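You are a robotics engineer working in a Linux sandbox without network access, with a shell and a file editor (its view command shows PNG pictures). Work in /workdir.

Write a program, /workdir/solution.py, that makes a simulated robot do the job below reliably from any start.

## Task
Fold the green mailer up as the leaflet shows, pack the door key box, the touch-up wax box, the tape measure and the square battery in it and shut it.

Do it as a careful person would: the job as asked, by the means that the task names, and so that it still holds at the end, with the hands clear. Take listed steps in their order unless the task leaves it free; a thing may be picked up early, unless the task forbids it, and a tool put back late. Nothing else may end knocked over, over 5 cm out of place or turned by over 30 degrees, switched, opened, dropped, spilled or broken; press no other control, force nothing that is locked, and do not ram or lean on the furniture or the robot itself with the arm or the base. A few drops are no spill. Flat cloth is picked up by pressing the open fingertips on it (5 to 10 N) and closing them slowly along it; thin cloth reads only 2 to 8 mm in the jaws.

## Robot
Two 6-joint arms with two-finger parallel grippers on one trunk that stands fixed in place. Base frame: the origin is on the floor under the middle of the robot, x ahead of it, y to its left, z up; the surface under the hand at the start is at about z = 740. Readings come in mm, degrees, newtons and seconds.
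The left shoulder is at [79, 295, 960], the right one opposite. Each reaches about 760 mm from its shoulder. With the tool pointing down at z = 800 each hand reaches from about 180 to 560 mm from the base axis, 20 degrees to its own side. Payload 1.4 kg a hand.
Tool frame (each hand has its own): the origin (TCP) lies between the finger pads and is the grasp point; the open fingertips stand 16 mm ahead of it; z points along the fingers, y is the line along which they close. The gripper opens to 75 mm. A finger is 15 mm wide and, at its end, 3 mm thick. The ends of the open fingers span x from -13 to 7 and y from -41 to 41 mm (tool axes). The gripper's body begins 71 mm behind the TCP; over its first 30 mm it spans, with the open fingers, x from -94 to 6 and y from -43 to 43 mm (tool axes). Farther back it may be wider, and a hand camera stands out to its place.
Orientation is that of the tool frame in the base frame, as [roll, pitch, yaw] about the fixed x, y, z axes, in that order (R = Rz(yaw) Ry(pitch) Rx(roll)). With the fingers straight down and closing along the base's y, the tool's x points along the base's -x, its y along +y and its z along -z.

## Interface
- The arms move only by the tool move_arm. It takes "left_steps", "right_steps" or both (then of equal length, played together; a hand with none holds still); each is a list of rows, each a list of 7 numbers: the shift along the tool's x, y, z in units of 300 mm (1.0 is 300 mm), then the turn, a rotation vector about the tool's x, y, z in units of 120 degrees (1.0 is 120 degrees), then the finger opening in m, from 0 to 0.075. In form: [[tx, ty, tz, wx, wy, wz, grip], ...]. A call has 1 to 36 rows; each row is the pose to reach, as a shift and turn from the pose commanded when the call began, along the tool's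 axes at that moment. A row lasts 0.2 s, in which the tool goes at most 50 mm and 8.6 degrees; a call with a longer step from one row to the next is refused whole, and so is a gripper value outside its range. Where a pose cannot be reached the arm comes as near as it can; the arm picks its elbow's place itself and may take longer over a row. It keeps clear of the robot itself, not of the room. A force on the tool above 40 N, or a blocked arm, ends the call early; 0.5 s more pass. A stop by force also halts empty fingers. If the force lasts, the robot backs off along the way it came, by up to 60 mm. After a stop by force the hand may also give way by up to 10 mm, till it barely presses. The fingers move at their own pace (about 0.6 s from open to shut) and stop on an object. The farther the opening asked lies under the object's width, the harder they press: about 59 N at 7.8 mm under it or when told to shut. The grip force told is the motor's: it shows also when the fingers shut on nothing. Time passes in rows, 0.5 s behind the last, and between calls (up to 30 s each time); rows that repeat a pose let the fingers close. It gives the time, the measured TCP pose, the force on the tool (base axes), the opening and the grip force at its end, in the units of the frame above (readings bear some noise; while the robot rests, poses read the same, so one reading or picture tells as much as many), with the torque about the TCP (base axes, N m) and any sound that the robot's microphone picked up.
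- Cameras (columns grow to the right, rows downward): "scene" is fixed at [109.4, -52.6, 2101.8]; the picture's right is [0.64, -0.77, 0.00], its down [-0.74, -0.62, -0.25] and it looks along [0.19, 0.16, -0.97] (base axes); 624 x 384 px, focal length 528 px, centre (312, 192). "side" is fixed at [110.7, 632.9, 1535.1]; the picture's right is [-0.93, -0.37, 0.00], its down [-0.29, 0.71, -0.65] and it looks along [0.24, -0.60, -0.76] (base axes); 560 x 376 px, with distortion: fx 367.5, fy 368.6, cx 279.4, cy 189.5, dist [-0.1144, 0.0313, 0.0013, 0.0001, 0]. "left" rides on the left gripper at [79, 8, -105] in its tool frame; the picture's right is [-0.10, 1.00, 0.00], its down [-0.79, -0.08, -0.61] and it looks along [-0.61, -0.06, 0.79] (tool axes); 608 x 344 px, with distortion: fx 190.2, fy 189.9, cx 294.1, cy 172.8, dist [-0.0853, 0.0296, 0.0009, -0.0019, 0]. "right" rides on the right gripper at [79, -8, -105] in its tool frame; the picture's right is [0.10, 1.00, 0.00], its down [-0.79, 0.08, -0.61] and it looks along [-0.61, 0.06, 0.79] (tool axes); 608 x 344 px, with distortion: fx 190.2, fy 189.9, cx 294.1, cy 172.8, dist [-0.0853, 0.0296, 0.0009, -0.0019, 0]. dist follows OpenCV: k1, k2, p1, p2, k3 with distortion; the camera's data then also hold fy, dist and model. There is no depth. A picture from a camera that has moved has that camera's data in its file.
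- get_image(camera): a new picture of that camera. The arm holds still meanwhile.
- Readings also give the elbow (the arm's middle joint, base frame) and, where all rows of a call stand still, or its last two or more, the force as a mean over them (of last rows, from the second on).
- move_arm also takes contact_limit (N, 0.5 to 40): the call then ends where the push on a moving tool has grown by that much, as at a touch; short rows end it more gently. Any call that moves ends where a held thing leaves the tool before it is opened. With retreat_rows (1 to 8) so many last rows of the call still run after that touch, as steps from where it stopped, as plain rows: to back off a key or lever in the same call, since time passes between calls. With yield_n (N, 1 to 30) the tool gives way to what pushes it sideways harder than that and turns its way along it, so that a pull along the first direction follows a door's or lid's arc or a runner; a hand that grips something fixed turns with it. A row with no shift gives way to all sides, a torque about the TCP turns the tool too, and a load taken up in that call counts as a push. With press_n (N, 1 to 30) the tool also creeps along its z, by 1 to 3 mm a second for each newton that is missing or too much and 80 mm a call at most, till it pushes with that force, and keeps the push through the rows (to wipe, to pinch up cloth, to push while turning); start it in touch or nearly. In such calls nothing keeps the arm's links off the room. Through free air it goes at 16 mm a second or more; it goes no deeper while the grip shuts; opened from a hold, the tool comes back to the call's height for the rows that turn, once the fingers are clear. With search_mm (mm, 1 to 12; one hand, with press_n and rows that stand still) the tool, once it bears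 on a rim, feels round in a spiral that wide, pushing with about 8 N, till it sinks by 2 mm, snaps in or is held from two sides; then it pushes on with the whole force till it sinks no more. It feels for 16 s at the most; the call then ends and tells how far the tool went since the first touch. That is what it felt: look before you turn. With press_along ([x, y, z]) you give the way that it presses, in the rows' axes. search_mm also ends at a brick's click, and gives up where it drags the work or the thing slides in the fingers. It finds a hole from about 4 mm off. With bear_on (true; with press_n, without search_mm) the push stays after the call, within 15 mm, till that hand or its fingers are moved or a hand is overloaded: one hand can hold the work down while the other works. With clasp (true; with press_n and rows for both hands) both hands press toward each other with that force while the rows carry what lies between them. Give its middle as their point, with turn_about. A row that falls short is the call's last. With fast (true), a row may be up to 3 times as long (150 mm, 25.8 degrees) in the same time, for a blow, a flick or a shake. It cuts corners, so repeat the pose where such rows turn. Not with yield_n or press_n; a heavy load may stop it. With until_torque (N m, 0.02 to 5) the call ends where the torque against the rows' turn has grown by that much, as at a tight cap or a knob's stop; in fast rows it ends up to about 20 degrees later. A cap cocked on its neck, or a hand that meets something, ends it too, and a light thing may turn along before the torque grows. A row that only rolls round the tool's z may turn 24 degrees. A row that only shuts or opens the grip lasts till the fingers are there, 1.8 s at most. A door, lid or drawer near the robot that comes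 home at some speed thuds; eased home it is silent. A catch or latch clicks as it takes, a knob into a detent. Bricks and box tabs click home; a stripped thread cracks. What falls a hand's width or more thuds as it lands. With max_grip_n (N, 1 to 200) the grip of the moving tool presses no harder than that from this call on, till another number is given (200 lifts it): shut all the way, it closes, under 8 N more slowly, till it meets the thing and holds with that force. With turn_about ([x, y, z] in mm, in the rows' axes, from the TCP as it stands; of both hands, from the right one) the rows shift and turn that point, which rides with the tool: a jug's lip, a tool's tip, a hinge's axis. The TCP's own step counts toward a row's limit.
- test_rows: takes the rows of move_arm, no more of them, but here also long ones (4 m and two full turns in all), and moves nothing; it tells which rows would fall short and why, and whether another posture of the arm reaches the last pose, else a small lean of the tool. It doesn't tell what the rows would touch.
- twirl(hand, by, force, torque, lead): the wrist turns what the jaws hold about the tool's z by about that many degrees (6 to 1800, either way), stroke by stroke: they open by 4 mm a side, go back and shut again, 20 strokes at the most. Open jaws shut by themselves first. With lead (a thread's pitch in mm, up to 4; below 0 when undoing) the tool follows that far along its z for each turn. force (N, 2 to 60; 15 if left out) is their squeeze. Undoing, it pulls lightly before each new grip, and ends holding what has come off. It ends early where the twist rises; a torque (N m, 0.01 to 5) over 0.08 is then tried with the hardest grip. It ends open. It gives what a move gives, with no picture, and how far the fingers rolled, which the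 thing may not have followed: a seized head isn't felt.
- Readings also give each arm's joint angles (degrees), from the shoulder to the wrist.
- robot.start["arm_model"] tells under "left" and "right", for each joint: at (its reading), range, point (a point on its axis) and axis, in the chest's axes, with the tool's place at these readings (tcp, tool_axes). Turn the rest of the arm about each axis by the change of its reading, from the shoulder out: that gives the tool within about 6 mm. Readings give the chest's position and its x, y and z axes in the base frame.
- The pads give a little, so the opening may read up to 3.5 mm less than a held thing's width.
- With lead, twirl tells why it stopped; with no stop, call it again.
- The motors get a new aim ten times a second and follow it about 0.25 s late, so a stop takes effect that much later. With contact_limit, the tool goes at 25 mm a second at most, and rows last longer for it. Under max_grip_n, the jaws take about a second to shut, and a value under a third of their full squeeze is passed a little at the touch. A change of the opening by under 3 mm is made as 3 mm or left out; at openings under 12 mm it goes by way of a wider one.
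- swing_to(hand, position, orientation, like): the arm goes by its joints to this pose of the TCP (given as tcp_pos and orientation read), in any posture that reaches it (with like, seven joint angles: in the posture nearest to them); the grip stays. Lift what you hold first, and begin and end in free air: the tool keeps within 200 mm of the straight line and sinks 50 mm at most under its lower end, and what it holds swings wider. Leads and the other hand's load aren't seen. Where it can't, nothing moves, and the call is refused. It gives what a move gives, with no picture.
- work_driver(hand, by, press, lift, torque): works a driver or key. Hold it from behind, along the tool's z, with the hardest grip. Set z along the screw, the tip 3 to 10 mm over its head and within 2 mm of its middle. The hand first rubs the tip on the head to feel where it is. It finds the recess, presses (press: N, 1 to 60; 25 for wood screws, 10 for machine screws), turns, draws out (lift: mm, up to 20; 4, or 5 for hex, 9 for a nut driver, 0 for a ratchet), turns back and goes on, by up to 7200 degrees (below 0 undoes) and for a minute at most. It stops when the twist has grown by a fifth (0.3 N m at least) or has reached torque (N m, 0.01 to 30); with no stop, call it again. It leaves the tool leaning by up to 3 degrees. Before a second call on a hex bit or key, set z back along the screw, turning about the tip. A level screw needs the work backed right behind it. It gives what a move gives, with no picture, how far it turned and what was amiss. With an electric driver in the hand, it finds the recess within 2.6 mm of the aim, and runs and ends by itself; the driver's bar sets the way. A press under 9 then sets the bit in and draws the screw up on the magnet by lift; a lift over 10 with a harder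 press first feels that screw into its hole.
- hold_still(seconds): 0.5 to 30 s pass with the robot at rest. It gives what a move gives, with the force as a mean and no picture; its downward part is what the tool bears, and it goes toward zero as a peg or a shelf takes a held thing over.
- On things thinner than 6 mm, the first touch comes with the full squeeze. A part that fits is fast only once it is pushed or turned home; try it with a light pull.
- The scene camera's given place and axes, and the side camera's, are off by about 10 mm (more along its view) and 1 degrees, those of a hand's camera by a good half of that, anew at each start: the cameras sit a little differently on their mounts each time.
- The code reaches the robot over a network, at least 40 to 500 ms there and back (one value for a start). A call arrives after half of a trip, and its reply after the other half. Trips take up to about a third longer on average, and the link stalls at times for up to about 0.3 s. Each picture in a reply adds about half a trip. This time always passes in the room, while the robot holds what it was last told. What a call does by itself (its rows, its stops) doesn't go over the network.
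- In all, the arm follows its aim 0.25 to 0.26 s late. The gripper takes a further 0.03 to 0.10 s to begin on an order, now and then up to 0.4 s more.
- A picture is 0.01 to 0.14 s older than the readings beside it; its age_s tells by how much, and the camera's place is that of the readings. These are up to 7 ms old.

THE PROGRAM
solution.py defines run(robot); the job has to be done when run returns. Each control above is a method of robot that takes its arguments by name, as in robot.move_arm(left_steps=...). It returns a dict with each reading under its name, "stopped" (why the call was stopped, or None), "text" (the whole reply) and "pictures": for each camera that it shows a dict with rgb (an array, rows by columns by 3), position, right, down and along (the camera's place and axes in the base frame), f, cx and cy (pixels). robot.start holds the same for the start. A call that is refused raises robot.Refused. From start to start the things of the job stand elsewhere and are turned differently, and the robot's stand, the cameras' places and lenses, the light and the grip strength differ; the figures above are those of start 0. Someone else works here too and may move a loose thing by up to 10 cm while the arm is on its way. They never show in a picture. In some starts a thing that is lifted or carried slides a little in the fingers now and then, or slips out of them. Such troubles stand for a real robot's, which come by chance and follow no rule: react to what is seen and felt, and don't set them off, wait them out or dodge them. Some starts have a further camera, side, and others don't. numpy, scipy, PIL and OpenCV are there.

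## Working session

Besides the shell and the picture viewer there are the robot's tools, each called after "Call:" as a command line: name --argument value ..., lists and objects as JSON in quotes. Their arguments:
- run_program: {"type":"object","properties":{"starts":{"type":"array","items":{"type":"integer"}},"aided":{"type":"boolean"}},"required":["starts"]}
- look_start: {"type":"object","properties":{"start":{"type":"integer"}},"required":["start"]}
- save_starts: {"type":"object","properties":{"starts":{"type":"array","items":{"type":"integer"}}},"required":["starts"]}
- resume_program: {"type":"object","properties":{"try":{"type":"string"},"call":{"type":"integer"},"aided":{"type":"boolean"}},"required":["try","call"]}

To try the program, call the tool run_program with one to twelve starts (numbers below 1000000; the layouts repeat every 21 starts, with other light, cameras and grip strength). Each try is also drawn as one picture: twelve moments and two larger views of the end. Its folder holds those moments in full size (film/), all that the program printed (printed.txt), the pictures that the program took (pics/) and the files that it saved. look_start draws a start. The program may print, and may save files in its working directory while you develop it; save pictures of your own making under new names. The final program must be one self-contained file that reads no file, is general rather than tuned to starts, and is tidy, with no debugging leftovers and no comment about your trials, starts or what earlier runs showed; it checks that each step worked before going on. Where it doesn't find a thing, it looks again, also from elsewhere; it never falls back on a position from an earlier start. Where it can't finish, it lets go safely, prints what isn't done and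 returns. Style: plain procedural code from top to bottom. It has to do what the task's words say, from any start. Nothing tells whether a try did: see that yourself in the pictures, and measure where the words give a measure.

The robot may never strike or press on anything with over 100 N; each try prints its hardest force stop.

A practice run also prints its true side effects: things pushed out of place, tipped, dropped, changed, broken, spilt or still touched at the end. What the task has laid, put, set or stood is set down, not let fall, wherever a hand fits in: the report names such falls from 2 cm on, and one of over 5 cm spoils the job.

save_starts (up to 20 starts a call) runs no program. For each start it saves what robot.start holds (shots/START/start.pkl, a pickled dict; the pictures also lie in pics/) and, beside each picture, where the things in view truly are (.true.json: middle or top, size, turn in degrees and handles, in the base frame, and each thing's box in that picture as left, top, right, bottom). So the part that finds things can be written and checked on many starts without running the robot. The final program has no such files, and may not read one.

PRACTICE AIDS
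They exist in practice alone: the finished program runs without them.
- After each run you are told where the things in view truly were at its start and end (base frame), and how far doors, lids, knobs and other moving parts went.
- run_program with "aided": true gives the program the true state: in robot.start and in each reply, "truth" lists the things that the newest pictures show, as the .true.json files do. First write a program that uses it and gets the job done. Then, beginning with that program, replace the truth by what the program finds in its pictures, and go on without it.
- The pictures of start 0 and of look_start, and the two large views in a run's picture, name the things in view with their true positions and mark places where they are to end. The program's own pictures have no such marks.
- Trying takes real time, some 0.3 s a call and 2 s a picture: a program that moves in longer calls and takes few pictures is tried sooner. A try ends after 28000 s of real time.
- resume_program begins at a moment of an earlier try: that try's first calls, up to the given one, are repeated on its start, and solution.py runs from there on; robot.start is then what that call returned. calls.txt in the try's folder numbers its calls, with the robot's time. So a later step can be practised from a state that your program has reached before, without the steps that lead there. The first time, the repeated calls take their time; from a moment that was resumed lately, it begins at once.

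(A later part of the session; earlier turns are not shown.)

```bash
cd /workdir; cat src/f_run.py src/e_pack.py
```

```text
# ---------------------------------------------------------------- the job

def let_go():
    """Set down what is carried, open the fingers and draw both hands back the way they point."""
    if S['carrying'] and width(S['carrying']) > 15:
        T = where(S['carrying'])
        with suppress(RuntimeError):
            move(S['carrying'], shifted(T, (TABLE + 8 - apply(T, TIP)[2]) * Z), step=5, contact_limit=10)
    S['holder'] = S['carrying'] = None
    for hand in HANDS:
        T = where(hand)
        if apply(T, TIP)[2] < TABLE + 200:
            way = [shifted(T, 10 * Z - 30 * T[:3, 2]), shifted(T, 50 * Z - 80 * T[:3, 2])]
            with suppress(RuntimeError):
                move(hand, T, grip=min(75, width(hand) + 16 * (width(hand) > 1)), rest=3, max_grip_n=200)
                move(hand, *[shifted(P, Y * max(0, min(0, wall_gap(hand, T)) - wall_gap(hand, P))) for P in way], step=10)


def attempt(what, step, done, changed=(), things=(), tries=3):
    """Do the step till the pictures show it done; changed names the folds and things those things that it may move."""
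    for _ in range(tries):
        if done():
            break
        before = dict(S['folds'])
        try:
            step()
        except RuntimeError as trouble:
            print(f'Trouble with {what}: {trouble}.')
            S['folds'] = before
            let_go()
        survey(*changed)
        if things:
            find_things(*things)
    expect(done(), f'{what} failed')


def hold(hand, wall=88):
    """Have this hand, or none, hold the mailer by its front wall."""
    if S['holder'] not in (None, hand):
        release_front()
        survey()
    if S['holder'] != hand:
        take_front(hand, wall)
        survey()


def leave_at_work():
    """Let the mailer stand free at the working place."""
    if not is_near(WORK, 30, 8):
        hold('right', 90)
    hold(None)


def front_hand():
    """The hand on the front wall's side of the blank when it lies crosswise."""
    return HANDS[int(cos(S['place'][2]) > 0)]


def measure_up():
    for _ in range(3):
        try:
            calibrate()
            break
        except RuntimeError as trouble:
            print(f'Trouble with measuring the mailer: {trouble}.')
    expect('scene' in S, 'measuring the mailer failed')
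    survey()


def clear_table():
    find_things(*SIZE)
    for name in sorted(SIZE, key=lambda name: -abs(S['things'][name][1])):
        attempt(f'putting the {name} aside', lambda: put_aside(name), lambda: is_aside(name), things=[name], tries=4)


def raise_long_walls():
    hand, walls = front_hand(), ['base', 'back', 'front']
    limit = max(580, apply(on_table(S['place']), RIM_POINT)[:, 0].max())
    goal = np.array([379, 45 * side_of(hand), 90 + 90 * side_of(hand)], float)  # just between the robot and the leaflet

    def standing(front, back):
        return S['folds']['front'] > front and S['folds']['back'] > back

    attempt('laying the mailer crosswise', lambda: drag_blank(goal, limit), lambda: is_near(goal, 30, 11), tries=7)
    attempt("lifting the front wall's edge", lambda: lift_front_edge(hand), lambda: S['folds']['front'] > 11, ['front'], tries=5)
    attempt('creasing the front and back walls', lambda: crease_long_walls(hand, goal), lambda: standing(40, 18), walls)
    attempt('raising the front and back walls', lambda: overfold_long_walls(hand), lambda: standing(55, 68), walls, tries=4)
    attempt('turning the mailer', lambda: turn_mailer(other(hand)), lambda: is_near(WORK, 70, 20), ['back', 'front'])


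def turn_ears_in(hand):
    def open_ears():
        return [wall for wall in ('back', 'front') if S['folds'][f'{hand} {wall} ear'] < 55]

    def fold():
        hold(other(hand), 83)
        for wall in open_ears():
            fold_ear(hand, wall)

    attempt(f'turning the {hand} ears in', fold, lambda: not open_ears(), ['back', f'{hand} back ear', f'{hand} front ear'])


def close_side(hand):
    def standing():
        return S['folds'][hand + ' outer'] > 80 and S['folds'][hand + ' top'] + S['folds'][hand + ' inner'] > 160

    def roll():
        leaning = S['folds'][other(hand) + ' outer'] < 45
        S['clicks'] = 0
        travel(hand, from_side(hand, 200, -5, 110, 50), grip=0)
        if leaning:
            right_back_wall(hand)
        if S['folds'][hand + ' outer'] < 30:
            get_under_flap(hand)
        crease_wall_top(hand)
        if leaning:
            right_back_wall(hand)
        roll_side_wall(hand)

    def fold():
        hold(other(hand))
        if standing():
            travel(hand, from_side(hand, 100, -15, 100, 10, 25), grip=30)
            move(hand, from_side(hand, 85, -5, 60, 0, 25))
        else:
            roll()
        seat_side_wall(hand)
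        if S['clicks'] >= 2:
            press_side_wall(hand)

    S['clicks'], parts = 0, [hand + ' outer', hand + ' top', hand + ' inner']
    attempt(f'closing the {hand} side wall', fold, lambda: standing() and S['clicks'] >= 2, ['back', *parts])
    S['folds'].update(dict.fromkeys(['front', 'back', hand + ' front ear', hand + ' back ear', *parts], 90))


def pack_things():
    def fetch():
        leave_at_work()
        (pack if packing_grasp(name, S['things'][name])[0] > 4 else put_aside)(name)

    hold(None)
    find_things(*SIZE)
    for name in PACKING:
        attempt(f'packing the {name}', fetch, lambda: is_packed(name), things=[name], tries=5)
        S['packed'].append(place_in_box(name))
        del S['things'][name]


def close_lid():
    def tuck():
        hold('right', 90)
        crease_tuck('left')

    def wing():
        hold(other(hand), 90)
        fold_wing(hand)

    def shut():
        leave_at_work()
        shut_lid('right')

    attempt('folding the tuck flap', tuck, lambda: S['folds']['tuck'] > 38, ['lid', 'tuck'])
    for hand in HANDS:
        attempt(f'folding the {hand} wing', wing, lambda: S['folds'][hand + ' wing'] > 78, ['lid', hand + ' wing'])
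    attempt('shutting the lid', shut, lambda: S['folds']['lid'] > 83, ['lid', 'tuck'])


def run(robot):
    S.clear()
    S.update(robot=robot, reply=robot.start, error=dict.fromkeys(HANDS, np.zeros(len(ERROR_SIGMA))), mount={}, astray=set(),
             folds=dict.fromkeys(FOLDS, 0.0), things={}, packed=[], holder=None, carrying=None, clicks=0)
    S['command'], S['goal'] = ({hand: reading(hand) for hand in HANDS} for _ in range(2))
    S['grip'] = {hand: min(75.0, width(hand)) for hand in HANDS}
    try:
        measure_up()
        clear_table()
        raise_long_walls()
        for hand in HANDS:
            turn_ears_in(hand)
        for hand in HANDS[::-1]:
            close_side(hand)
        pack_things()
        close_lid()
        print('The mailer is folded, packed and shut.')
    except (RuntimeError, robot.Refused) as trouble:
        print(f'Not done: {trouble}. The mailer is not packed and shut.')
        try:
            let_go()
            stand_back(*HANDS)
        except (RuntimeError, robot.Refused) as trouble:
            print(f'The hands are not clear: {trouble}.')
# ---------------------------------------------------------------- moving the things

# Each thing's place in the mailer (u, v), the turn of the jaws on it, how far before its middle it is gripped,
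# and the hand's lean toward the robot and tilt toward the right.
PACKING = {'door key box': (-48, 4, 0, 0, 29, 12), 'touch-up wax box': (-4, 4, 0, 0, 29, 0),
           'tape measure': (46, 20, 0, 7, 34, -12), 'square battery': (44, -22, 90, -3, 22, -12)}


def corners_of(name, place):
    return apply(on_table(place), np.array([(a, b, 1) for a in (-1, 0, 1) for b in (-1, 0, 1)]) * [*np.divide(SIZE[name], 2), THICK / 2])


def hold_on(turn, lean, before=0, tilt=0):
    """The hand's pose in a thing's frame, with its lowest fingertip just over the table."""
    R = rot(Z, turn) @ rot(X, tilt) @ rot(Y, -lean) @ np.diag([-1.0, 1, -1])
    lowest = min((R @ ([x, y, 16] - TIP))[2] for x in (-3, 7) for y in (-28, 28))
    return frame(R, rot(Z, turn) @ (-before * X) + (2.5 - lowest) * Z - R @ TIP)


def span_of(name, turn):
    """The thing's width between jaws that are turned by this much on it."""
    return min(side / max(abs(share), 0.1) + 15 * np.sqrt(1 - share ** 2) for side, share in zip(SIZE[name], (sin(turn), cos(turn))))


def lifted(T, by):
    """The pose so much higher, and drawn out from under the edge of the robot's plate."""
    return shifted(T, by * Z + np.clip(215 - apply(T, TIP)[0], 0, by) * X)


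def room_at(hand, name, T, opening):
    """How freely the hand gets to this pose at a thing: the least of its joints' leeway and its gaps to all that is near."""
    room = min(leeway(hand, T), leeway(hand, lifted(T, 45)))
    if room < 0:
        return room
    centres, radii = (part[len(BALLS) - 21:] for part in bulk(hand, T, opening))
    x, y, z = np.moveaxis([centres + (lifted(T, by) - T)[:3, 3] for by in (0, 26, 60)], -1, 0)
    plate = np.hypot(np.maximum(x - 171, 0), np.maximum(np.maximum(z - 864, 779 - z), 0)) - radii
    leaflet = max(555, apply(T, TIP)[0] + 45) + 0.5 * (z - TABLE) - x - radii
    wall = y - radii - min(WALL, apply(T, TIP)[1] - 60)
    near = np.vstack([corners_of(thing, place) for thing, place in S['things'].items() if thing != name]
                     + [folded(on_table(S['place']), S['folds'], RIM_POINT)])
    near = np.vstack([near[near[:, 2] > TABLE + 6], np.zeros(3)])
    return min(room, plate.min(), leaflet.min(), wall.min(), (np.linalg.norm(centres[:, None] - near, axis=2) - radii[:, None]).min())


def packing_grasp(name, place):
    """The room, the hand, the jaws' turn and the hold of the best grasp that can take the thing from here into the mailer."""
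    _, _, first, before, lean, _ = PACKING[name]
    hand = HANDS[int(place[1] < 0)]
    grasps = [(turn, hold_on(turn, lean, before)) for turn in range(first, 360, 90 if len(set(SIZE[name])) == 1 else 180)]
    return max(((room_at(hand, name, on_table(place) @ hold, span_of(name, turn) + 24), hand, turn, hold) for turn, hold in grasps),
               key=lambda grasp: grasp[0])


def any_grasp(name, place):
    """The same for a grasp that only has to get the thing away from here; a square, level and central one is liked best."""
    grasps = []
    for off_middle in (0, -0.2, 0.2):
        for hand, square, skew, lean, tilt in product(HANDS, range(0, 360, 90), (0, -15, 15, -30, 30), (24, 12, 33, 0, -18, -35), (0, -12, 12)):
            span, hold = span_of(name, square + skew), hold_on(square + skew, lean, off_middle * SIZE[name][square // 90 % 2], tilt)
            if span < 56:
                room = room_at(hand, name, on_table(place) @ hold, span + 24)
                oddness = abs(skew) / 6 + abs(tilt) / 3 + 15 * abs(off_middle) + abs(lean - 20) / 40 + 4 * (side_of(hand) * place[1] < 0)
                grasps.append((min(room, 14) - oddness - 50 * (room < 2), room, hand, square + skew, hold))
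        best = max(grasps, key=lambda grasp: grasp[0])[1:]
        if best[0] > 6:
            break
    return best


def expect_held(hand, name):
    expect(width(hand) > min(SIZE[name]) - 6, f'the {name} slipped out of the fingers')


def pick_up(name, plan):
    """Look at the thing from just above it and grip it as the plan says. Gives the hand and its hold."""
    for _ in range(3):
        place = S['things'][name]
        room, hand, turn, hold = plan(name, place)
        expect(room > 1, f'the {name} is out of reach')
        stand_back(other(hand))
        move(hand, *by_joints(hand, lifted(on_table(place) @ hold, 60)), grip=75, step=42, turn=7.5, rest=1)
        clearness, found = spot_thing(posed(photo(hand)), name, 4, place)
        expect(clearness > 0.6, f'the {name} is no longer where it was')
        period = 90 if len(set(SIZE[name])) == 1 else 180
        found[2] = place[2] + (found[2] - place[2] + period / 2) % period - period / 2
        S['things'][name] = found
        if np.linalg.norm(found - place) < 15:
            break
    T, span = on_table(found) @ hold, span_of(name, turn)
    move(hand, lifted(T, 26), grip=min(75, span + 24), step=15)
    move(hand, T, step=6, rest=1)
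    move(hand, grip=0, max_grip_n=25, rest=3)
    expect(min(SIZE[name]) - 6 < width(hand) < span + 9, f'the fingers missed the {name}')
    S['carrying'] = hand
    move(hand, lifted(T, 28), step=10)
    expect_held(hand, name)
    return hand, hold


def carry(hand, T):
    """Take the thing in the hand to this pose without letting it sink on the way."""
    path = by_joints(hand, T)
    heights = np.linspace(apply(S['goal'][hand], TIP)[2], apply(T, TIP)[2], len(path) + 1)[1:]
    move(hand, *[shifted(P, (height - apply(P, TIP)[2]) * Z) for P, height in zip(path, heights)], step=30, turn=6)


def put_down(hand, name, T, gap):
    """Set the thing down with the hand at this pose, open the jaws by the gap and lift the hand off."""
    move(hand, shifted(T, 20 * Z), step=12)
    move(hand, T, step=5, rest=1)
    expect_held(hand, name)
    S['carrying'] = None
    move(hand, grip=min(75, width(hand) + gap), rest=2)
    move(hand, shifted(T, 25 * Z), step=8, max_grip_n=200)
    move(hand, shifted(T, 80 * Z))


def is_aside(name):
    place = S['things'][name]
    return np.abs(corners_of(name, place)[:, 1]).min() > 303


def put_aside(name):
    """Put the thing down clear of the work, turned so that it can be taken from there into the mailer."""
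    hand, hold = pick_up(name, any_grasp)

    def liking(place):
        others = [np.linalg.norm(place[:2] - p[:2]) - 85 for thing, p in S['things'].items() if thing != name]
        clear = np.abs(corners_of(name, place)[:, 1]).min() - 308
        room = min(room_at(hand, name, on_table(place) @ hold, width(hand) + 14), packing_grasp(name, place)[0], clear, *others)
        return min(room, 18) - abs(place[0] - S['things'][name][0]) / 100

    place = max((np.array([x, 348 * side_of(hand), yaw], float) for x in range(350, 511, 20) for yaw in range(0, 360, 30)), key=liking)
    carry(hand, shifted(on_table(place) @ hold, 28 * Z))
    put_down(hand, name, on_table(place) @ hold, 14)


def is_near(goal, distance, turn):
    return np.linalg.norm(S['place'][:2] - goal[:2]) < distance and abs(wrapped(S['place'][2] - goal[2])) < turn


def place_in_box(name):
    return apply(inv(on_table(S['place'])), [*S['things'][name][:2], TABLE])[:2]


def is_packed(name):
    return np.all(np.abs(place_in_box(name)) < [70, 44])


def pack(name):
    """Lift the thing over the side wall and set it on the mailer's floor, or on what has come to lie in its place."""
    u, v, _, before, lean, tilt = PACKING[name]
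    hand, _ = pick_up(name, packing_grasp)
    taken = any(np.all(np.abs(spot - [u, v]) < 22) for spot in S['packed'])
    floor = CARD + THICK * taken + 0.4 * abs(tilt) * width(hand) / 44

    def holding_at(u, v, z):
        return on_table(S['place']) @ frame(rot(Z, 90) @ rot(X, tilt), [u, v, z]) @ hold_on(0, lean, before)

    out, near = -side_of(hand), min(v, -6)
    carry(hand, holding_at(280 * out, near, 30))
    expect_held(hand, name)
    survey()
    expect(is_near(WORK, 60, 15), 'the mailer has been moved')
    move(hand, holding_at(170 * out, near, 30), holding_at(160 * out, near, 72), holding_at(u, near, 72), holding_at(u, v, floor + 55), step=20)
    put_down(hand, name, holding_at(u, v, floor), 8)
    move(hand, holding_at(170 * out, near, 115))
```

```bash
cd /workdir; cat src/c_see.py src/c_things.py
```

```text
# ---------------------------------------------------------------- pictures

def project(pic, C, points):
    """Pixels and depths of points for a camera standing at the frame C."""
    local = (np.asarray(points, float) - C[:3, 3]) @ C[:3, :3]
    depth = local[..., 2]
    x, y = local[..., 0] / np.maximum(depth, 1.0), local[..., 1] / np.maximum(depth, 1.0)
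    k1, k2, p1, p2, k3 = np.zeros(5) if pic.get('dist') is None else pic['dist']
    r2 = np.minimum(x * x + y * y, 4.0)
    k = 1 + r2 * (k1 + r2 * (k2 + r2 * k3))
    x, y = x * k + 2 * p1 * x * y + p2 * (r2 + 2 * x * x), y * k + p1 * (r2 + 2 * y * y) + 2 * p2 * x * y
    pixels = np.stack([pic['f'] * x + pic['cx'], (pic.get('fy') or pic['f']) * y + pic['cy']], -1) - 0.5
    return np.clip(pixels, -5000, 5000), depth


def level_point(pic, C, pixel, height):
    """The point at this height above the table that a camera without distortion shows at the pixel."""
    ray = C[:3, :3] @ np.r_[(np.asarray(pixel) - [pic['cx'], pic['cy']]) / pic['f'], 1]
    return C[:3, 3] + ray * (TABLE + height - C[2, 3]) / ray[2]


def sample(image, pixels):
    """The image's values at these pixels, and zero beyond its border."""
    flat = pixels.reshape(-1, 2).astype(np.float32)
    block = np.resize(flat, (len(flat) // 512 + 1, 512, 2))
    values = cv2.remap(image, block, None, cv2.INTER_LINEAR)
    return values.reshape(-1, *image.shape[2:])[:len(flat)].reshape(*pixels.shape[:-1], *image.shape[2:])


def fill(mask, pixels, value):
    cv2.fillPoly(mask, [np.round(8 * pixels).astype(np.int32)], value, shift=3)


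def brighter_half(rgb):
    """A mask of the pixels that are mostly table and wall rather than floor and robot."""
    light = cv2.blur(rgb.sum(-1), (5, 5))
    return light >= np.median(light)


def green_share(rgb):
    """How much of each pixel is green card, from 0 to 1."""
    red, green, blue = np.moveaxis(rgb, -1, 0)
    hue = np.minimum(green - (red + blue) / 2, 1.3 * (green - red) + 0.04 * green) / (red + green + blue + 15)
    smooth = cv2.blur(hue, (5, 5))
    low = np.percentile(smooth[brighter_half(rgb)], 25)
    card = smooth[smooth > low + 0.06]
    high = np.median(card) if len(card) > 200 else low + 0.14
    return np.clip((hue - low) / (high - low), 0, 1).astype(np.float32)


def brown_lines(rgb):
    """How much each pixel lies on a thin brown line, as the card's cut edges do, from 0 to 1."""
    red, green, blue = np.moveaxis(cv2.GaussianBlur(rgb, (0, 0), 0.6), -1, 0)
    lines = cv2.morphologyEx((2 * red - green - blue) / (red + green + blue + 30), cv2.MORPH_TOPHAT, np.ones((7, 7)))
    return cv2.dilate(np.clip(lines / 0.12 - 0.25, 0, 1), np.ones((3, 3)))


def photo(camera):
    reply = S['robot'].get_image(camera=camera)
    S['reply'] = {**S['reply'], **reply}
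    pic = dict(reply['pictures'][camera], name=camera, arms=[bulk(hand, where(hand), width(hand)) for hand in HANDS if hand != camera])
    pic['rgb'] = np.asarray(pic['rgb'], np.float32)
    pic['green'] = green_share(pic['rgb'])
    pic['given'] = frame(aim(pic['along'], pic['right']), pic['position'])
    if camera in HANDS:
        pic.update(tool=reading(camera), joints=joints_for(camera, reading(camera)), width=width(camera))
    return pic


def posed(pic):
    """The picture with its camera's frame as now known, a mask of what the robot does not hide, and what speaks for card."""
    name, clear = pic['name'], np.ones(pic['green'].shape, np.float32)
    if name in HANDS:
        C = true_pose(name, pic['joints'], S['error'][name]) @ S['mount'][name]
        finger = np.vstack([FINGER, [(11, 22, -68), (-40, 22, -68), (-80, 0, -50)]]) + pic['width'] / 2 * Y
        body = [(12, -45, -60), (12, 45, -60), (5, 52, -90), (-20, 52, -140), (-20, -52, -140), (5, -52, -90)]
        for shape in (finger, finger * [1, -1, 1], body):
            fill(clear, project(pic, S['mount'][name], shape)[0], 0)
    else:
        C = S.get('scene', pic['given'])
        clear -= S.get('other green', 0)
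    for centres, radii in pic['arms']:
        for pixel, depth, radius in zip(*project(pic, C, centres), radii):
            if depth > 60:
                cv2.circle(clear, (int(pixel[0]), int(pixel[1])), int(pic['f'] * radius / depth), 0, -1)
    clear = cv2.erode(clear, np.ones((7, 7)), borderValue=0)
    tint = cv2.blur(pic['rgb'] + 4, (3, 3))
    tint /= tint.sum(-1, keepdims=True)
    grey = np.linalg.norm(tint - np.median(tint[brighter_half(pic['rgb']) & (pic['green'] < 0.5)], 0), axis=-1) < 0.1
    evidence = pic['green'] - grey * (1 - pic['green'])
    return dict(pic, camera=C, clear=clear, evidence=evidence * clear, brown=brown_lines(pic['rgb']) * clear)


def normals_in_picture(pixels, ahead):
    along = ahead - pixels
    return np.stack([along[:, 1], -along[:, 0]], 1) / (np.linalg.norm(along, axis=1)[:, None] + 1e-9)


def best_step(score, offsets, reach):
    """The offset and the height of each row's peak, with a slight liking for the middle."""
    k = np.clip(np.argmax(score * (1 - 0.3 * (offsets / reach) ** 2), 1), 1, len(offsets) - 2)
    before, peak, after = (score[np.arange(len(k)), k + step] for step in (-1, 0, 1))
    return offsets[k] + 0.5 * np.clip(0.5 * (before - after) / np.minimum(before - 2 * peak + after, -1e-6), -1, 1), peak


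# ---------------------------------------------------------------- seeing the mailer

def silhouette(pic, C, place, folds):
    pixels = project(pic, C, folded(on_table(place), folds, RIM_POINT + CARD / 2 * Z))[0]
    mask = np.zeros(pic['green'].shape, np.float32)
    for number in range(len(PANELS)):
        fill(mask, pixels[RIM_PANEL == number], 1)
    return mask


def agreement(pics, place, folds):
    """The area in mm2 that these pictures show green where the mailer would be, less the area that they show grey."""
    return sum(np.vdot(pic['evidence'], silhouette(pic, pic['camera'], place, folds))
               * (np.linalg.norm(pic['camera'][:3, 3] - on_table(place)[:3, 3]) / pic['f']) ** 2 for pic in pics)


def top_edge(pics, place, folds, name):
    """How clearly these pictures show a cut edge along the top of this panel."""
    rim, beyond = (folded(on_table(place), folds, RIM_POINT + CARD / 2 * Z + d) for d in (0, RIM_NORMAL))
    top = rim[(RIM_PANEL == list(PANELS).index(name)) & (beyond[:, 2] > rim[:, 2] + 0.6)]
    return sum(sample(pic['brown'], project(pic, pic['camera'], top)[0]).mean() for pic in pics if len(top))


def best_shift(pic, mask, reach):
    """How well at best the mask covers the picture's green when shifted by up to reach pixels, and by what shift."""
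    left, top, wide, high = cv2.boundingRect(mask.astype(np.uint8))
    if not wide:
        return 0.0, np.zeros(2)
    field = np.pad(pic['evidence'], reach)[top:top + high + 2 * reach, left:left + wide + 2 * reach]
    _, score, _, corner = cv2.minMaxLoc(cv2.matchTemplate(field, mask[top:top + high, left:left + wide], cv2.TM_CCORR))
    return score, np.array(corner) - reach


def rough_place(scene, place, folds, turns, reach):
    """The mailer's place from the scene picture, sought within reach of this place and at these turns from it."""
    C, found = scene['camera'], []
    middle = project(scene, C, on_table(place)[:3, 3])[0]
    for turn in turns:
        mask = silhouette(scene, C, place + turn * Z, folds)
        score, shift = best_shift(scene, mask, int(reach * scene['f'] / (C[2, 3] - TABLE)))
        found.append((score, *level_point(scene, C, middle + 0.5 + shift, 0)[:2], wrapped(place[2] + turn)))
    return np.array(max(found)[1:])


def better_place(pics, place, folds, turns, reach):
    """This place or the one that the scene picture suggests, whichever agrees better with all the pictures."""
    return max(place, rough_place(pics[0], place, folds, turns, reach), key=lambda place: agreement(pics, place, folds))


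def find_edges(pic, C, place, folds, reach):
    """The rim points that stand against the background: panels, points, the edges' pixels and normals, and how many were sought."""
    box = on_table(place)
    rim = folded(box, folds, RIM_POINT)
    outward, face = (((folded(box, folds, RIM_POINT + d) - rim) * (C[:3, 3] - rim)).sum(1) > 0 for d in (RIM_NORMAL, Z))
    points = RIM_POINT + CARD * Z * (outward != face)[:, None]
    (pixels, depth), (ahead, _), (inside, _) = (project(pic, C, folded(box, folds, p)) for p in (
        points, points + np.cross(RIM_NORMAL, Z), RIM_POINT - 2 * RIM_NORMAL + CARD / 2 * Z))
    normals = normals_in_picture(pixels, ahead)
    normals *= np.sign(((pixels - inside) * normals).sum(1))[:, None]
    mask = silhouette(pic, C, place, folds)
    inner, near, far = (sample(mask, pixels + d * normals) > 0.5 for d in (-2, 2.5, reach + 3))
    sought = inner & ~near & ~far & (depth > 20) & (sample(pic['clear'], pixels) > 0.99)
    offsets = np.arange(-reach - 3, reach + 3.01, 0.5)
    run = np.cumsum(sample(pic['green'], pixels[:, None] + offsets[:, None] * normals[:, None]), 1)
    shift, strength = best_step((2 * run[:, 6:-6] - run[:, :-12] - run[:, 12:]) / 6, offsets[6:-6] + 0.25, reach)
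    found = pixels + shift[:, None] * normals
    seen = sought & (strength > 0.35) & (sample(pic['clear'], found) > 0.99)
    return RIM_PANEL[seen], points[seen], found[seen], normals[seen], sought.sum()


def fit_outline(pics, place, guess, free, place_sigma, camera_sigmas, reaches):
    """Fit the mailer's place, the free folds and the cameras to the edges in these pictures.

    Gives the place, the folds, the cameras' frames, the last camera's covariance, and how many edge points fit and were sought.
    """
    def unpack(x):
        cameras = [nudged(pic['camera'], by) for pic, by in zip(pics, x[3 + len(free):].reshape(-1, 6))]
        return x[:3], {**guess, **dict(zip(free, x[3:]))}, cameras

    def misses(x):
        place, folds, cameras = unpack(x)
        return np.concatenate([((project(pic, C, folded(on_table(place), folds, points, numbers))[0] - found) * normals).sum(1)
                               for pic, C, (numbers, points, found, normals, _) in zip(pics, cameras, edges)])

    x = centre = np.r_[place, [guess[name] for name in free], np.zeros(6 * len(pics))]
    sigma = np.r_[[place_sigma] * 3, [3] * len(free), np.repeat(camera_sigmas, 3)]
    for reach in reaches:
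        place, folds, cameras = unpack(x)
        edges = [find_edges(pic, C, place, folds, reach) for pic, C in zip(pics, cameras)]
        x, cover = solve(misses, x, centre, sigma, max(0.7, reach / 4), 2)
    return *unpack(x), cover[-6:, -6:], np.sum(np.abs(misses(x)) < 1.2), sum(edge[-1] for edge in edges)


def recognise(pics, changed, turns, reach):
    """Update the mailer's place and folds from these pictures, the scene's first, and tell whether its outline fits them."""
    folds = dict(S['folds'])
    place = better_place(pics, S['place'], folds, turns, reach)
    loose = [] if not folds['back'] else ['lid'] if folds['right outer'] > 80 else ['front', 'back', 'lid']
    free = [name for name in FOLDS if name in (*changed, *loose)]
    cameras = [(1.0, 0.03)] + [(1.2, 0.4)] * (len(pics) - 1)

    def liking(angles):
        tried = {**folds, **angles}
        cut = sum(top_edge(pics, place, tried, name) for name in angles if name.endswith(('ear', 'front')))
        return agreement(pics, place, tried) + 1200 * cut - 3 * sum(abs(tried[name] - S['folds'][name]) for name in angles)

    for _ in range(2):
        for name in changed:
            if name == 'base':  # either the base or the back wall lies flat
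                choices = [dict(base=tip, back=back, front=front) for back in range(5, 86, 10) for tip in (0, back) for front in range(10, 86, 15)]
            else:
                choices = [{name: angle} for angle in range(-20, 131, 5)]
            folds.update(max(choices, key=liking))
        place = better_place(pics, place, folds, range(-4, 5, 2), 25)
        place, folds, _, _, hits, sought = fit_outline(pics, place, folds, free, 10, cameras, (7, 5, 3, 2))
    if hits > max(40, 0.5 * sought):
        S['place'], S['folds'] = place, dict(folds, base=folds['base'] * (folds['base'] > 5))
    return hits > max(40, 0.5 * sought)


def survey(*changed):
    """Look at the mailer with the scene camera and the free hands' cameras, and note its place and the changed folds."""
    free_hands = [hand for hand in HANDS if hand not in (S['holder'], S['carrying'])]
    for aside in (0, 90):
        stand_back(*free_hands)
        if aside:
            drive({hand: [shifted(lookout(hand), [-20, aside * side_of(hand), -40])] for hand in free_hands}, rest=1)
        S['pictures'] = [posed(photo(camera)) for camera in ('scene', *free_hands)]
        if recognise(S['pictures'], changed, range(-24, 25, 4), 130) or recognise(S['pictures'], FOLDS, range(-180, 180, 5), 300):
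            return
    raise RuntimeError('the mailer is not to be made out')


def glance(*changed):
    """Note the mailer's place and the changed folds with the hands where they are, and tell whether it could be made out."""
    return recognise([posed(photo(camera)) for camera in ('scene', *HANDS)], changed, range(-24, 25, 4), 130)


def expect_in_place():
    """Make sure with the scene camera that the mailer still lies where it was last seen."""
    scene = posed(photo('scene'))
    place = rough_place(scene, S['place'], S['folds'], range(-24, 25, 4), 130)
    gain = agreement([scene], place, S['folds']) - max(0, agreement([scene], S['place'], S['folds']))
    expect(gain < 2000 or np.linalg.norm(wrapped(place - S['place'])) < 9, 'the mailer has been moved')


# ---------------------------------------------------------------- calibration

def fit_mount(hand, pics):
    """Find how the hand's camera sits, from the outlines of the open fingers in its pictures."""
    pic, given = pics[0], inv(pics[0]['tool']) @ pics[0]['given']
    points, ahead = [], []
    for a, b, count in zip(FINGER, FINGER[1:], (8, 6, 1, 1, 7, 9, 5)):
        for side in (1, -1):
            for share in (np.arange(count) + 0.5) / count * 0.8 + 0.1:
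                points.append((a + share * (b - a) + 37.5 * Y) * [1, side, 1])
                ahead.append(points[-1] + side * unit(b - a) * [1, side, 1])
    rgb = cv2.GaussianBlur(np.mean([p['rgb'] for p in pics], 0), (0, 0), 0.7)
    light = rgb[..., 1] + 1.5 * np.maximum(0, rgb[..., 1] - (rgb[..., 0] + rgb[..., 2]) / 2)

    def outline(x):
        pixels = project(pic, nudged(given, x), points)[0]
        return pixels, normals_in_picture(pixels, project(pic, nudged(given, x), ahead)[0])

    def contrast(x):
        pixels, normals = outline(x)
        outside, inside = sample(light, pixels + 3 * normals), sample(light, pixels - 3 * normals)
        return np.minimum((outside - inside) / (outside + inside + 10), 0.25).mean()

    x = max((np.array([a, b, c, 0, 0, 0.0]) for a in range(-15, 16, 3) for b in range(-9, 10, 3) for c in range(-18, 19, 3)), key=contrast)
    for reach in (5, 3, 2, 2):
        pixels, normals = outline(x)
        offsets = np.arange(-reach - 1, reach + 1.01, 0.5)
        profile = sample(light, pixels[:, None] + offsets[:, None] * normals[:, None])
        found = pixels + best_step(profile[:, 4:] - profile[:, :-4], offsets[2:-2], 10 * reach)[0][:, None] * normals
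        x, _ = solve(lambda x: ((outline(x)[0] - found) * normals).sum(1), x, 0, [10] * 3 + [0.6] * 3, max(0.4, reach / 5), 4)
    S['mount'][hand] = nudged(given, x)


def sight_blank(pic):
    """Where the hand's camera stood in the flat blank's frame, and the weight of that sighting; None if the outline does not fit."""
    pic = posed(pic)
    across_px, down_px = best_shift(pic, silhouette(pic, pic['camera'], S['place'], {}), 30)[1]
    pic['camera'] = pic['camera'] @ frame(rot([down_px, -across_px, 0], np.degrees(0.8 / pic['f'])), np.zeros(3))
    _, _, (C,), cover, hits, sought = fit_outline([pic], S['place'], {}, [], 0.001, [30, 8], (16, 10, 6, 4, 3, 3))
    if hits < max(50, 0.5 * sought):
        return None
    lever = np.eye(6)
    lever[:3, 3:] = np.radians(np.cross(np.eye(3), C[:3, 3] - (C @ inv(S['mount'][pic['name']]))[:3, 3])).T
    noise = 4 * cover + lever @ np.diag([0.8] * 3 + [0.2] * 3) ** 2 @ lever.T
    return pic, inv(on_table(S['place'])) @ C, np.linalg.inv(np.linalg.cholesky(noise))


def fit_arms(sightings):
    """Fit the errors of both arms and the blank's place to the sightings."""
    def unpack(x):
        return dict(zip(HANDS, x[3:].reshape(2, -1)))

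    def residuals(x):
        misses = []
        for pic, C, weight in sightings:
            hand, seen = pic['name'], on_table(x[:3]) @ C
            reckoned = true_pose(hand, pic['joints'], unpack(x)[hand]) @ S['mount'][hand]
            misses.append(weight @ np.r_[reckoned[:3, 3] - seen[:3, 3], turn_of(reckoned @ inv(seen))])
        return np.concatenate(misses)

    x = np.r_[S['place'], S['error']['left'], S['error']['right']]
    x, _ = solve(residuals, x, np.r_[S['place'], 0 * x[3:]], np.r_[[100] * 3, ERROR_SIGMA, ERROR_SIGMA], 1.5, 4)
    S['place'], S['error'] = x[:3], unpack(x)


def study_poses(hand):
    """Poses over the flat blank, like those that the hand will work in."""
    s = side_of(hand)
    courses = (((400, 110, 870), (0, 0, -1), (-1, 0, 0)), ((400, 150, 830), (0.1, -1.2, -1), (-1, 0, 0)),
               ((390, 130, 850), (0.15, -0.6, -1), (-0.5, -1, 0)), ((400, 30, 850), (0.5, 0, -1), (-1, 0, 0)),
               ((390, -10, 840), (0, -0.25, -1), (-1, 0.4, 0)), ((360, 60, 830), (0, -0.7, -1), (0, 1, 0)))
    return [lookout(hand)] + [frame(aim(np.multiply(z, [1, s, 1]), np.multiply(x, [1, s, 1])), np.multiply(p, [1, s, 1])) for p, z, x in courses]


def find_blank(scene):
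    place = rough_place(scene, np.array([400.0, 0, 0]), {}, range(-180, 180, 5), 300)
    place, _, _, _, hits, sought = fit_outline([scene], rough_place(scene, place, {}, range(-6, 7), 30), {}, [], 10, [(0.01, 0.01)], (5, 3, 2))
    expect(hits > max(40, 0.3 * sought), 'the flat mailer is not to be seen')
    return place


def calibrate():
    """Use the flat blank as a target to learn how the cameras sit and how far the arms' readings are off."""
    stand_back(*HANDS)
    S['place'] = first = find_blank(posed(photo('scene')))
    sightings = []
    for hand in HANDS:
        pics = []
        for T in study_poses(hand):
            move(hand, *by_joints(hand, T), grip=75, step=42, turn=7.5, rest=1)
            pics.append(photo(hand))
        stand_back(hand)
        fit_mount(hand, pics)
        for some in (pics[:2], pics[2:]):
            sightings += [sighting for sighting in map(sight_blank, some) if sighting]
            expect(sightings, "the hands' cameras do not make the flat mailer out")
            fit_arms(sightings)
    S['goal'] = {hand: where(hand) for hand in HANDS}
    scene = posed(photo('scene'))
    last = find_blank(scene)
    expect(np.linalg.norm(wrapped(last - first)) < 4, 'the mailer was moved while it was being measured')
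    expect(len(sightings) >= 9, "the hands' cameras do not make the flat mailer out")
    scene['camera'] = on_table(S['place']) @ inv(on_table(last)) @ scene['camera']
    S['scene'] = fit_outline([scene], S['place'], {}, [], 0.001, [(10, 0.5)], (3, 2, 2))[2][0]
    blank = cv2.dilate(silhouette(scene, S['scene'], S['place'], {}), np.ones((15, 15)))
    S['other green'] = (cv2.blur(scene['green'], (7, 7)) > 0.6) & (blank == 0)


# ---------------------------------------------------------------- seeing the things

THICK = 17.0
SIZE = {'door key box': (65, 40), 'touch-up wax box': (70, 28), 'tape measure': (44, 44), 'square battery': (48, 26)}
HUE = {'touch-up wax box': (1, 0.1), 'tape measure': (0.2, 1), 'square battery': (-0.6, -0.8)}  # red over green, green over blue
CLEAR = {'door key box': 0.4, 'touch-up wax box': 0.22, 'tape measure': 0.2, 'square battery': 0.12}  # least contrast of the outline


def table_points(height):
    """Points 5 mm apart all over the table's reachable part."""
    return np.stack(np.meshgrid(np.arange(150, 731, 5), np.arange(-520, 521, 5), TABLE + height), -1)[:, :, 0]


def likeness(pic, name):
    """How much each pixel looks like this thing: the key box is white, the others go by their hue."""
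    light = np.log(cv2.GaussianBlur(pic['rgb'], (0, 0), 0.6) + 12)
    pixels = project(pic, pic['camera'], table_points(0)[20:-20, 20:-25])[0]
    bare = (sample(pic['clear'], pixels) > 0.9) & (sample(pic['green'], pixels) < 0.3)
    light -= np.median(sample(light, pixels)[bare], 0) if bare.any() else np.median(light, (0, 1))
    hue = light[..., :2] - light[..., 1:]
    if name in HUE:
        a, b = unit(HUE[name])
        return (hue @ [a, b] - np.abs(hue @ [-b, a])) / 0.6
    white, size = light.min(-1), int(180 * pic['f'] / (pic['camera'][2, 3] - TABLE))
    grey = pic['clear'] * (np.linalg.norm(hue, axis=-1) < 0.25)
    table = grey * (white > -0.6)
    around = cv2.blur(white * table, (size, size)) / (cv2.blur(table, (size, size)) + 1e-3)
    shade = cv2.erode(silhouette(pic, pic['camera'], S['place'], S['folds']), np.ones((5, 5)))
    return grey * (white - around + shade) / 0.35


def stand_out(pic, like, name, places):
    """How clearly the thing's outline shows on all four sides at each of these places."""
    sides = []
    for quarter in range(4):
        half, span = np.roll(SIZE[name], quarter) / 2
        out = np.stack([cos(places[:, 2] + 90 * quarter), sin(places[:, 2] + 90 * quarter), 0 * places[:, 2]], 1)
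        middle = places * [1, 1, 0] + TABLE * Z + half * out
        edge = middle[:, None] + np.linspace(-0.85, 0.85, 7)[:, None] * span * np.cross(Z, out)[:, None]
        comb = edge[:, :, None] + np.array([-4, -2.5, -1, 1, 2.5, 4])[:, None] * out[:, None, None]
        steps = []
        for height in (THICK, 0):
            pixels = project(pic, pic['camera'], comb + height * Z)[0]
            steps.append((sample(like, pixels) @ [1, 1, 1, -1, -1, -1] * sample(pic['clear'], pixels).min(2)).mean(1) / 3)
        facing = ((pic['camera'][:3, 3] - middle) * out).sum(1) > 0
        sides.append(np.where(facing, np.maximum(*steps), steps[0]))
    return np.prod(np.maximum(sides, 0.002), 0) ** 0.25


def spot_thing(pic, name, gain, near=None):
    """The thing's likeliest place in this picture, anywhere or within 60 mm of a place, and how clearly it shows there (over 1 is clear)."""
    like, points = np.clip(gain * likeness(pic, name), 0, 1).astype(np.float32), table_points(THICK)
    pixels = project(pic, pic['camera'], points)[0]
    above = cv2.GaussianBlur(sample(like * pic['clear'], pixels), (0, 0), 1.6)
    around = np.sort([np.roll(above, (round(11 * cos(a)), round(11 * sin(a))), (0, 1)) for a in range(0, 360, 30)], 0)
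    blobs = above - around[-2]
    blobs[((points - pic['camera'][:3, 3]) ** 2).sum(-1) > 4.2 * pic['f'] * (pic['camera'][2, 3] - TABLE)] = 0
    if near is not None:
        blobs[np.linalg.norm(points[..., :2] - near[:2], axis=-1) > 60] = 0
    peaks = (blobs == cv2.dilate(blobs, np.ones((5, 5)))) & (blobs > 0.01)
    best = 0.0, None
    for place in [*points[peaks][np.argsort(-blobs[peaks])[:5]] * [1, 1, 0], *[near] * (near is not None)]:
        for shift, turn, count in ((10, 90, 7), (3, 9, 3), (1, 3, 3)):
            places = place + np.stack(np.meshgrid(*[np.linspace(-shift, shift, 7)] * 2, np.linspace(-turn, turn, 2 * count + 1)), -1).reshape(-1, 3)
            scores = stand_out(pic, like, name, places)
            place = places[np.argmax(scores)]
        if scores.max() / CLEAR[name] > best[0]:
            best = scores.max() / CLEAR[name], place
    return best


def search_poses(hand):
    """Poses from which the hand's camera sees the inner, the outer and the nearest parts of its side of the table."""
    s = side_of(hand)
    sideways = aim(-Z, s * Y)
    return [upright(hand, [370, 50 * s, 925], 10), frame(sideways, [390, max(420 * s, WALL + 110), 930]), frame(sideways, [390, 220 * s, 960])]


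def note_things(pics, names, gain=1):
    """Note the places of those of these things that the pictures show clearly, and give the names of the others."""
    for name in names:
        clearness, place = max((spot_thing(pic, name, gain) for pic in pics), key=lambda found: found[0])
        S['things'].pop(name, None)
        if clearness > 1:
            S['things'][name] = place
    return [name for name in names if name not in S['things']]


def find_things(*names):
    """Find these things in the latest pictures, else by looking from elsewhere, else by their fainter signs in all of these."""
    pics = list(S['pictures'])
    missing = note_things(pics, names)
    for hand in HANDS:
        for T in search_poses(hand):
            if missing:
                travel(hand, T, grip=75)
                move(hand)
                pics += [posed(photo('scene')), posed(photo(hand))]
                missing = note_things(pics[-2:], missing)
        stand_back(hand)
    for gain in (2, 4):
        missing = note_things(pics, missing, gain)
    expect(not missing, f"the {' and the '.join(missing)} could not be seen")
```

```bash
cd /workdir; cat dev/hooks.py dev/lg.sh dev/sw.sh dev/build.py; cat tmp/x1.py
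```

```text
# ================================================================ dev hooks
import pickle, copy, base64, zlib, inspect, time, traceback
np.set_printoptions(precision=1, suppress=True, linewidth=220)
DEV = {'n': 0, 'skip': None, 'ck': {}, 'shots': 0, 'truth': {}, 'depth': 0}
TRUTH_NAME = {'front wall': 'front', 'back wall': 'back', 'lid': 'lid', 'tuck flap': 'tuck'}
for _s in HANDS:
    TRUTH_NAME.update({_s + ' front ear': _s + ' front ear', _s + ' back ear': _s + ' back ear', _s + ' lid wing': _s + ' wing',
                       _s + ' outer wall': _s + ' outer', _s + ' wall top': _s + ' top', _s + ' inner wall': _s + ' inner'})
def note(*a):
    with open('log.txt', 'a') as f: print(*a, file=f)
def short(n): return 'Tip' if n == 'base' else ''.join(w[0] for w in n.split()).upper() if ' ' in n else n[0].upper() + n[1]
class Counter:
    def __init__(s, robot): s.robot, s.start, s.Refused = robot, robot.start, robot.Refused
    def __getattr__(s, name):
        def f(**k):
            DEV['n'] += 1
            r = getattr(s.robot, name)(**k)
            take_truth(r)
            return r
        return f
def take_truth(r):
    if 'truth' not in r: return
    DEV['raw'] = r['truth']; DEV['fresh'] = set()
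    for t in r['truth']:
        n = t['name']
        if n == 'green mailer' or n in SIZE: DEV['truth'][n] = np.array([*t['centre'][:2], t['yaw'], t['centre'][2], t.get('tilt', 0)]); DEV['fresh'].add(n)
        if n == 'green mailer': DEV['truth']['base'] = t.get('tilt', 0); DEV['fresh'].add('base')
        elif 'now' in t and n[13:] in TRUTH_NAME: DEV['truth'][TRUTH_NAME[n[13:]]] = t['now']; DEV['fresh'].add(TRUTH_NAME[n[13:]])
def mapped(name='green mailer'):
    if name not in DEV['truth']: return None
    T = DEV.get('map', np.eye(4)) @ on_table(DEV['truth'][name][:3])
    return np.r_[T[:2, 3], np.degrees(np.arctan2(T[1, 0], T[0, 0]))]
def ints(v): return '(' + ','.join('%d' % round(x) for x in v) + ')'
def truth_line():
    if 'green mailer' not in DEV['truth']: return ''
    b = DEV['truth']['green mailer']
    return 'box%s%s ' % (ints(mapped()), '^%d/%d' % (b[3] - 741, b[4]) if b[3] > 743 or b[4] > 2 else '') + ' '.join('%s=%.0f' % (short(n), DEV['truth'][n]) for n in FOLDS[1:] if n in DEV['fresh'] and abs(DEV['truth'][n]) > 2.5)
_play = play
def play(paths, grips, **options):
    DEV['depth'] += 1
    try: _play(paths, grips, **options)
    finally:
        DEV['depth'] -= 1
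        r = S['reply']; f = sys._getframe(1)
        while f.f_code.co_name in ('play', 'drive', 'move', 'travel', '<listcomp>', '<dictcomp>'): f = f.f_back
        if r['stopped'] or 'short by' in r['text'] or not DEV['depth'] and f.f_code.co_name not in ('find_command',):
            B = on_table(S['place']) if 'place' in S else np.eye(4)
            note('  %d t%.0f %s:%d' % (DEV['n'], r['clock'], f.f_code.co_name, f.f_lineno - f.f_code.co_firstlineno),
                 *['%s%s w%.0f%s F%s' % (h[0], ints(apply(inv(B) @ where(h), TIP)), width(h), '/%.0f' % r[h + '_grasp_force'] if 2 < r[h + '_grasp_force'] < 30 else '', ints(np.array(r[h + '_ft_force']) @ B[:3, :3])) for h in HANDS if h in paths or f.f_code.co_name in ('overfold_long_walls', 'bend_over')], truth_line(),
                 *['STOP ' + r['stopped'][:90]] * 1 if r['stopped'] else [], *re.findall(r'heard[^\n]*', r['text'])[:1],
                 *['SHORT ' + x[:110] for x in re.findall(r'row \d+: ([^)]*short[^)]*)', r['text'].replace(' (1 is at the shoulder)', ''))[:1]])
import sys
def light_state(): return copy.deepcopy({k: v for k, v in S.items() if k not in ('robot', 'reply', 'pictures')})
_photo = photo
def photo(camera):
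    pic = _photo(camera)
    DEV.setdefault('photos', []).append(dict({k: v for k, v in pic.items() if k != 'green'}, rgb=pic['rgb'].astype(np.uint8)))
    return pic
def dump(kind, **more):
    DEV['shots'] += 1
    pickle.dump(dict(more, kind=kind, n=DEV['n'], pics=DEV.get('photos', []), truth=copy.deepcopy(DEV['truth']), fresh=set(DEV.get('fresh', ())), map=DEV.get('map'), after=light_state()), open('%s_%04d.pkl' % (kind, DEV['n']), 'wb'))
    DEV['photos'] = []
_calibrate = calibrate
def calibrate():
    t0 = time.process_time()
    try: _calibrate()
    finally: dump('cal')
    if 'green mailer' in DEV['truth']: DEV['map'] = on_table(S['place']) @ inv(on_table(DEV['truth']['green mailer'][:3]))
    note('CAL', S['place'], DEV['truth'].get('green mailer'), S['error'], 'cpu %.0f' % (time.process_time() - t0))
_survey = survey
def survey(*changed, **k):
    if DEV['skip']: return
    before, t0 = light_state(), time.process_time(); DEV['photos'] = []
    try: _survey(*changed, **k)
    except RuntimeError as e:
        note('SURVEY FAILED', e)
        if not OVERRIDE: raise
    finally: dump('survey', before=before, changed=changed)
    tr = DEV['truth']
    note('SURVEY', DEV['n'], ints(S['place']), 'err', wrapped(S['place'] - mapped()) if tr else '', ' '.join('%s=%.0f%s' % (short(n), S['folds'][n], '/%.0f' % tr[n] if n in DEV.get('fresh', ()) else '') for n in FOLDS if max(abs(S['folds'][n]), abs(tr.get(n, 0))) > 4), 'cpu %.1f' % (time.process_time() - t0))
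    if OVERRIDE and tr:
        if np.abs(wrapped(S['place'] - mapped())).max() > 5: S['place'] = mapped(); note('OVERRIDE place')
        for n in FOLDS:
            if n in DEV['fresh'] and abs(S['folds'][n] - tr[n]) > 12: S['folds'][n] = tr[n]; note('OVERRIDE', n)
_glance = glance
def glance(*changed):
    before = light_state(); DEV['photos'] = []
    try: return _glance(*changed)
    finally:
        dump('glance', before=before, changed=changed); tr = DEV['truth']
        note('GLANCE', DEV['n'], ints(S['place']), 'err', wrapped(S['place'] - mapped()) if tr else '', ' '.join('%s=%.0f/%.0f' % (short(n), S['folds'][n], tr.get(n, 0)) for n in changed))
_find_things = find_things
def find_things(*names):
    if DEV['skip']: return
    try: _find_things(*names)
    except RuntimeError as e:
        note('FIND FAILED', e)
        if not OVERRIDE: raise
    finally:
        if DEV.get('photos'): dump('find', names=names)
    for n in names:
        p, t = S['things'].get(n), mapped(n)
        note('THING', n, p, 'true', t, DEV['truth'][n][3:] if t is not None else '', 'in box', place_in_box(n) if p is not None else '')
        if OVERRIDE and t is not None and (p is None or np.linalg.norm(p[:2] - t[:2]) > 12): S['things'][n] = t; note('OVERRIDE', n)
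_spot = spot_thing
def spot_thing(pic, name, gain, near=None):
    c, p = _spot(pic, name, gain, near)
    if near is not None:
        note('   SPOT', name, '%.1f' % c, p, 'true', mapped(name)); dump('spot', name=name, near=near)
    return c, p
_hold, _measure_up, _attempt = hold, measure_up, attempt
def hold(*a):
    if not DEV['skip']: _hold(*a)
def measure_up():
    if 'SAVED' in globals():
        DEV['skip'], DEV['n'], st, DEV['map'], DEV['truth'] = pickle.loads(zlib.decompress(base64.b64decode(SAVED)))
        st['folds'].setdefault('base', 0.0); S.update(st); take_truth(S['reply']); DEV['saved'] = copy.deepcopy(st); S['things'].update({n: np.zeros(3) for n in SIZE if n not in S['things']})
    else: _measure_up()
def attempt(what, *a, **k):
    if DEV['skip']:
        if what != DEV['skip']: return
        DEV['skip'] = None; S.update(DEV['saved'])
        S['pictures'] = [posed(photo(c)) for c in ('scene', *[h for h in HANDS if h != S['holder']])]
    else:
        DEV['ck'][what] = (what, DEV['n'], light_state(), DEV.get('map'), copy.deepcopy(DEV['truth'])); pickle.dump(DEV['ck'], open('ckpt.pkl', 'wb'))
    note('ATTEMPT', what, 'call', DEV['n'], 't%.0f' % S['reply']['clock'])
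    if STOP and what.startswith(STOP): raise KeyboardInterrupt
    _attempt(what, *a, **k)
_print = print
def print(*a, **k):
    if 'file' not in k: note('PRINT', *a)
    _print(*a, **k)
_run = run
def run(robot):
    take_truth(robot.start)
    try: _run(Counter(robot))
    except KeyboardInterrupt: note('STOPPED')
    except Exception: note(traceback.format_exc()); raise
    note('END t%.0f calls %d' % (S['reply']['clock'], DEV['n']))
_in_place = expect_in_place
def expect_in_place():
    DEV['photos'] = []
    try: _in_place()
    finally: dump('check')
_drive = drive
def drive(paths, grips=None, step=25.0, turn=5.0, rest=0, **options):
    f = sys._getframe(1)
    while f.f_code.co_name in ('move', 'travel'): f = f.f_back
    n = max(map(len, paths.values()))
    if f.f_code.co_name in SPLIT and step < 10 and n > 3:
        for k in range(0, n, 2): _drive({h: p[k:k + 2] for h, p in paths.items()}, grips, step, turn, rest * (k + 2 >= n), **options)
    else: _drive(paths, grips, step, turn, rest, **options)
#!/bin/bash
# lg.sh run [from-regex] [to-regex]: compact log
sed -n "/${2:-.}/,/${3:-^END}/p" /workdir/runs/$1*/log.txt | grep -v "stand_back\|find_things:\|calibrate:" | sed -E 's/ (Fr|Ba|[RL](FE|BE|O|T|I))=(8[89]|9[012])( |$)/ /g; s/ (Fr|Ba|[RL](FE|BE|O|T|I))=(8[89]|9[012])( |$)/ /g; s/^  //' | cut -c1-${W:-190}
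#!/bin/bash
# sw.sh run regex [n]: side-wall lines
grep -E "$2" /workdir/runs/$1*/log.txt | sed -E 's/box\([^)]*\)//; s/^ +//; s/ L(FE|BE)=[0-9]+//g; s/_side_wall//' | cut -d' ' -f3- | cut -c1-150 | head -${3:-30}
# python3 dev/build.py [dev] [override] [stop=TEXT] [run=045_start11 at=TEXT] [extra=file]
import sys, pickle, base64, zlib, glob, py_compile
opt = dict((a.split('=', 1) + [1])[:2] for a in sys.argv[1:])
src = '\n\n\n'.join(open('/workdir/src/%s.py' % f).read().strip('\n') for f in 'a_core b_model c_see c_things d_fold e_pack f_run'.split()) + '\n'
if 'extra' in opt: src += open(opt['extra']).read()
if opt:
    src += '\nOVERRIDE, STOP, SPLIT = %r, %r, %r\n' % ('override' in opt, opt.get('stop'), opt.get('split', '').split(',')) + open('/workdir/dev/hooks.py').read()
if 'run' in opt:
    d = glob.glob('/workdir/runs/%s*' % opt['run'])[0]
    ck = pickle.load(open(d + '/ckpt.pkl', 'rb'))
    st = [v for k, v in ck.items() if opt['at'] in k][0]
    src += '\nSAVED = %r\n' % base64.b64encode(zlib.compress(pickle.dumps(st)))
    print('resume', d.split('/')[-1], 'call', st[1], st[0])
open('/workdir/solution.py', 'w').write(src)
py_compile.compile('/workdir/solution.py', doraise=True)
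print(len(src.splitlines()), 'lines')


def press_side_wall(hand):
    low = from_side(hand, 70, -5, 59, 74, 10)
    move(hand, from_side(hand, 100, -10, 100, 50, 15), shifted(low, 22 * Z), grip=0, turn=7)
    for f in 12, 18, 24, 28:
        move(hand, pressing(hand, low, -f * Z), step=6, rest=3)
    move(hand, shifted(low, 22 * Z), from_side(hand, 170, -20, 110, 55, 10), step=15)
```

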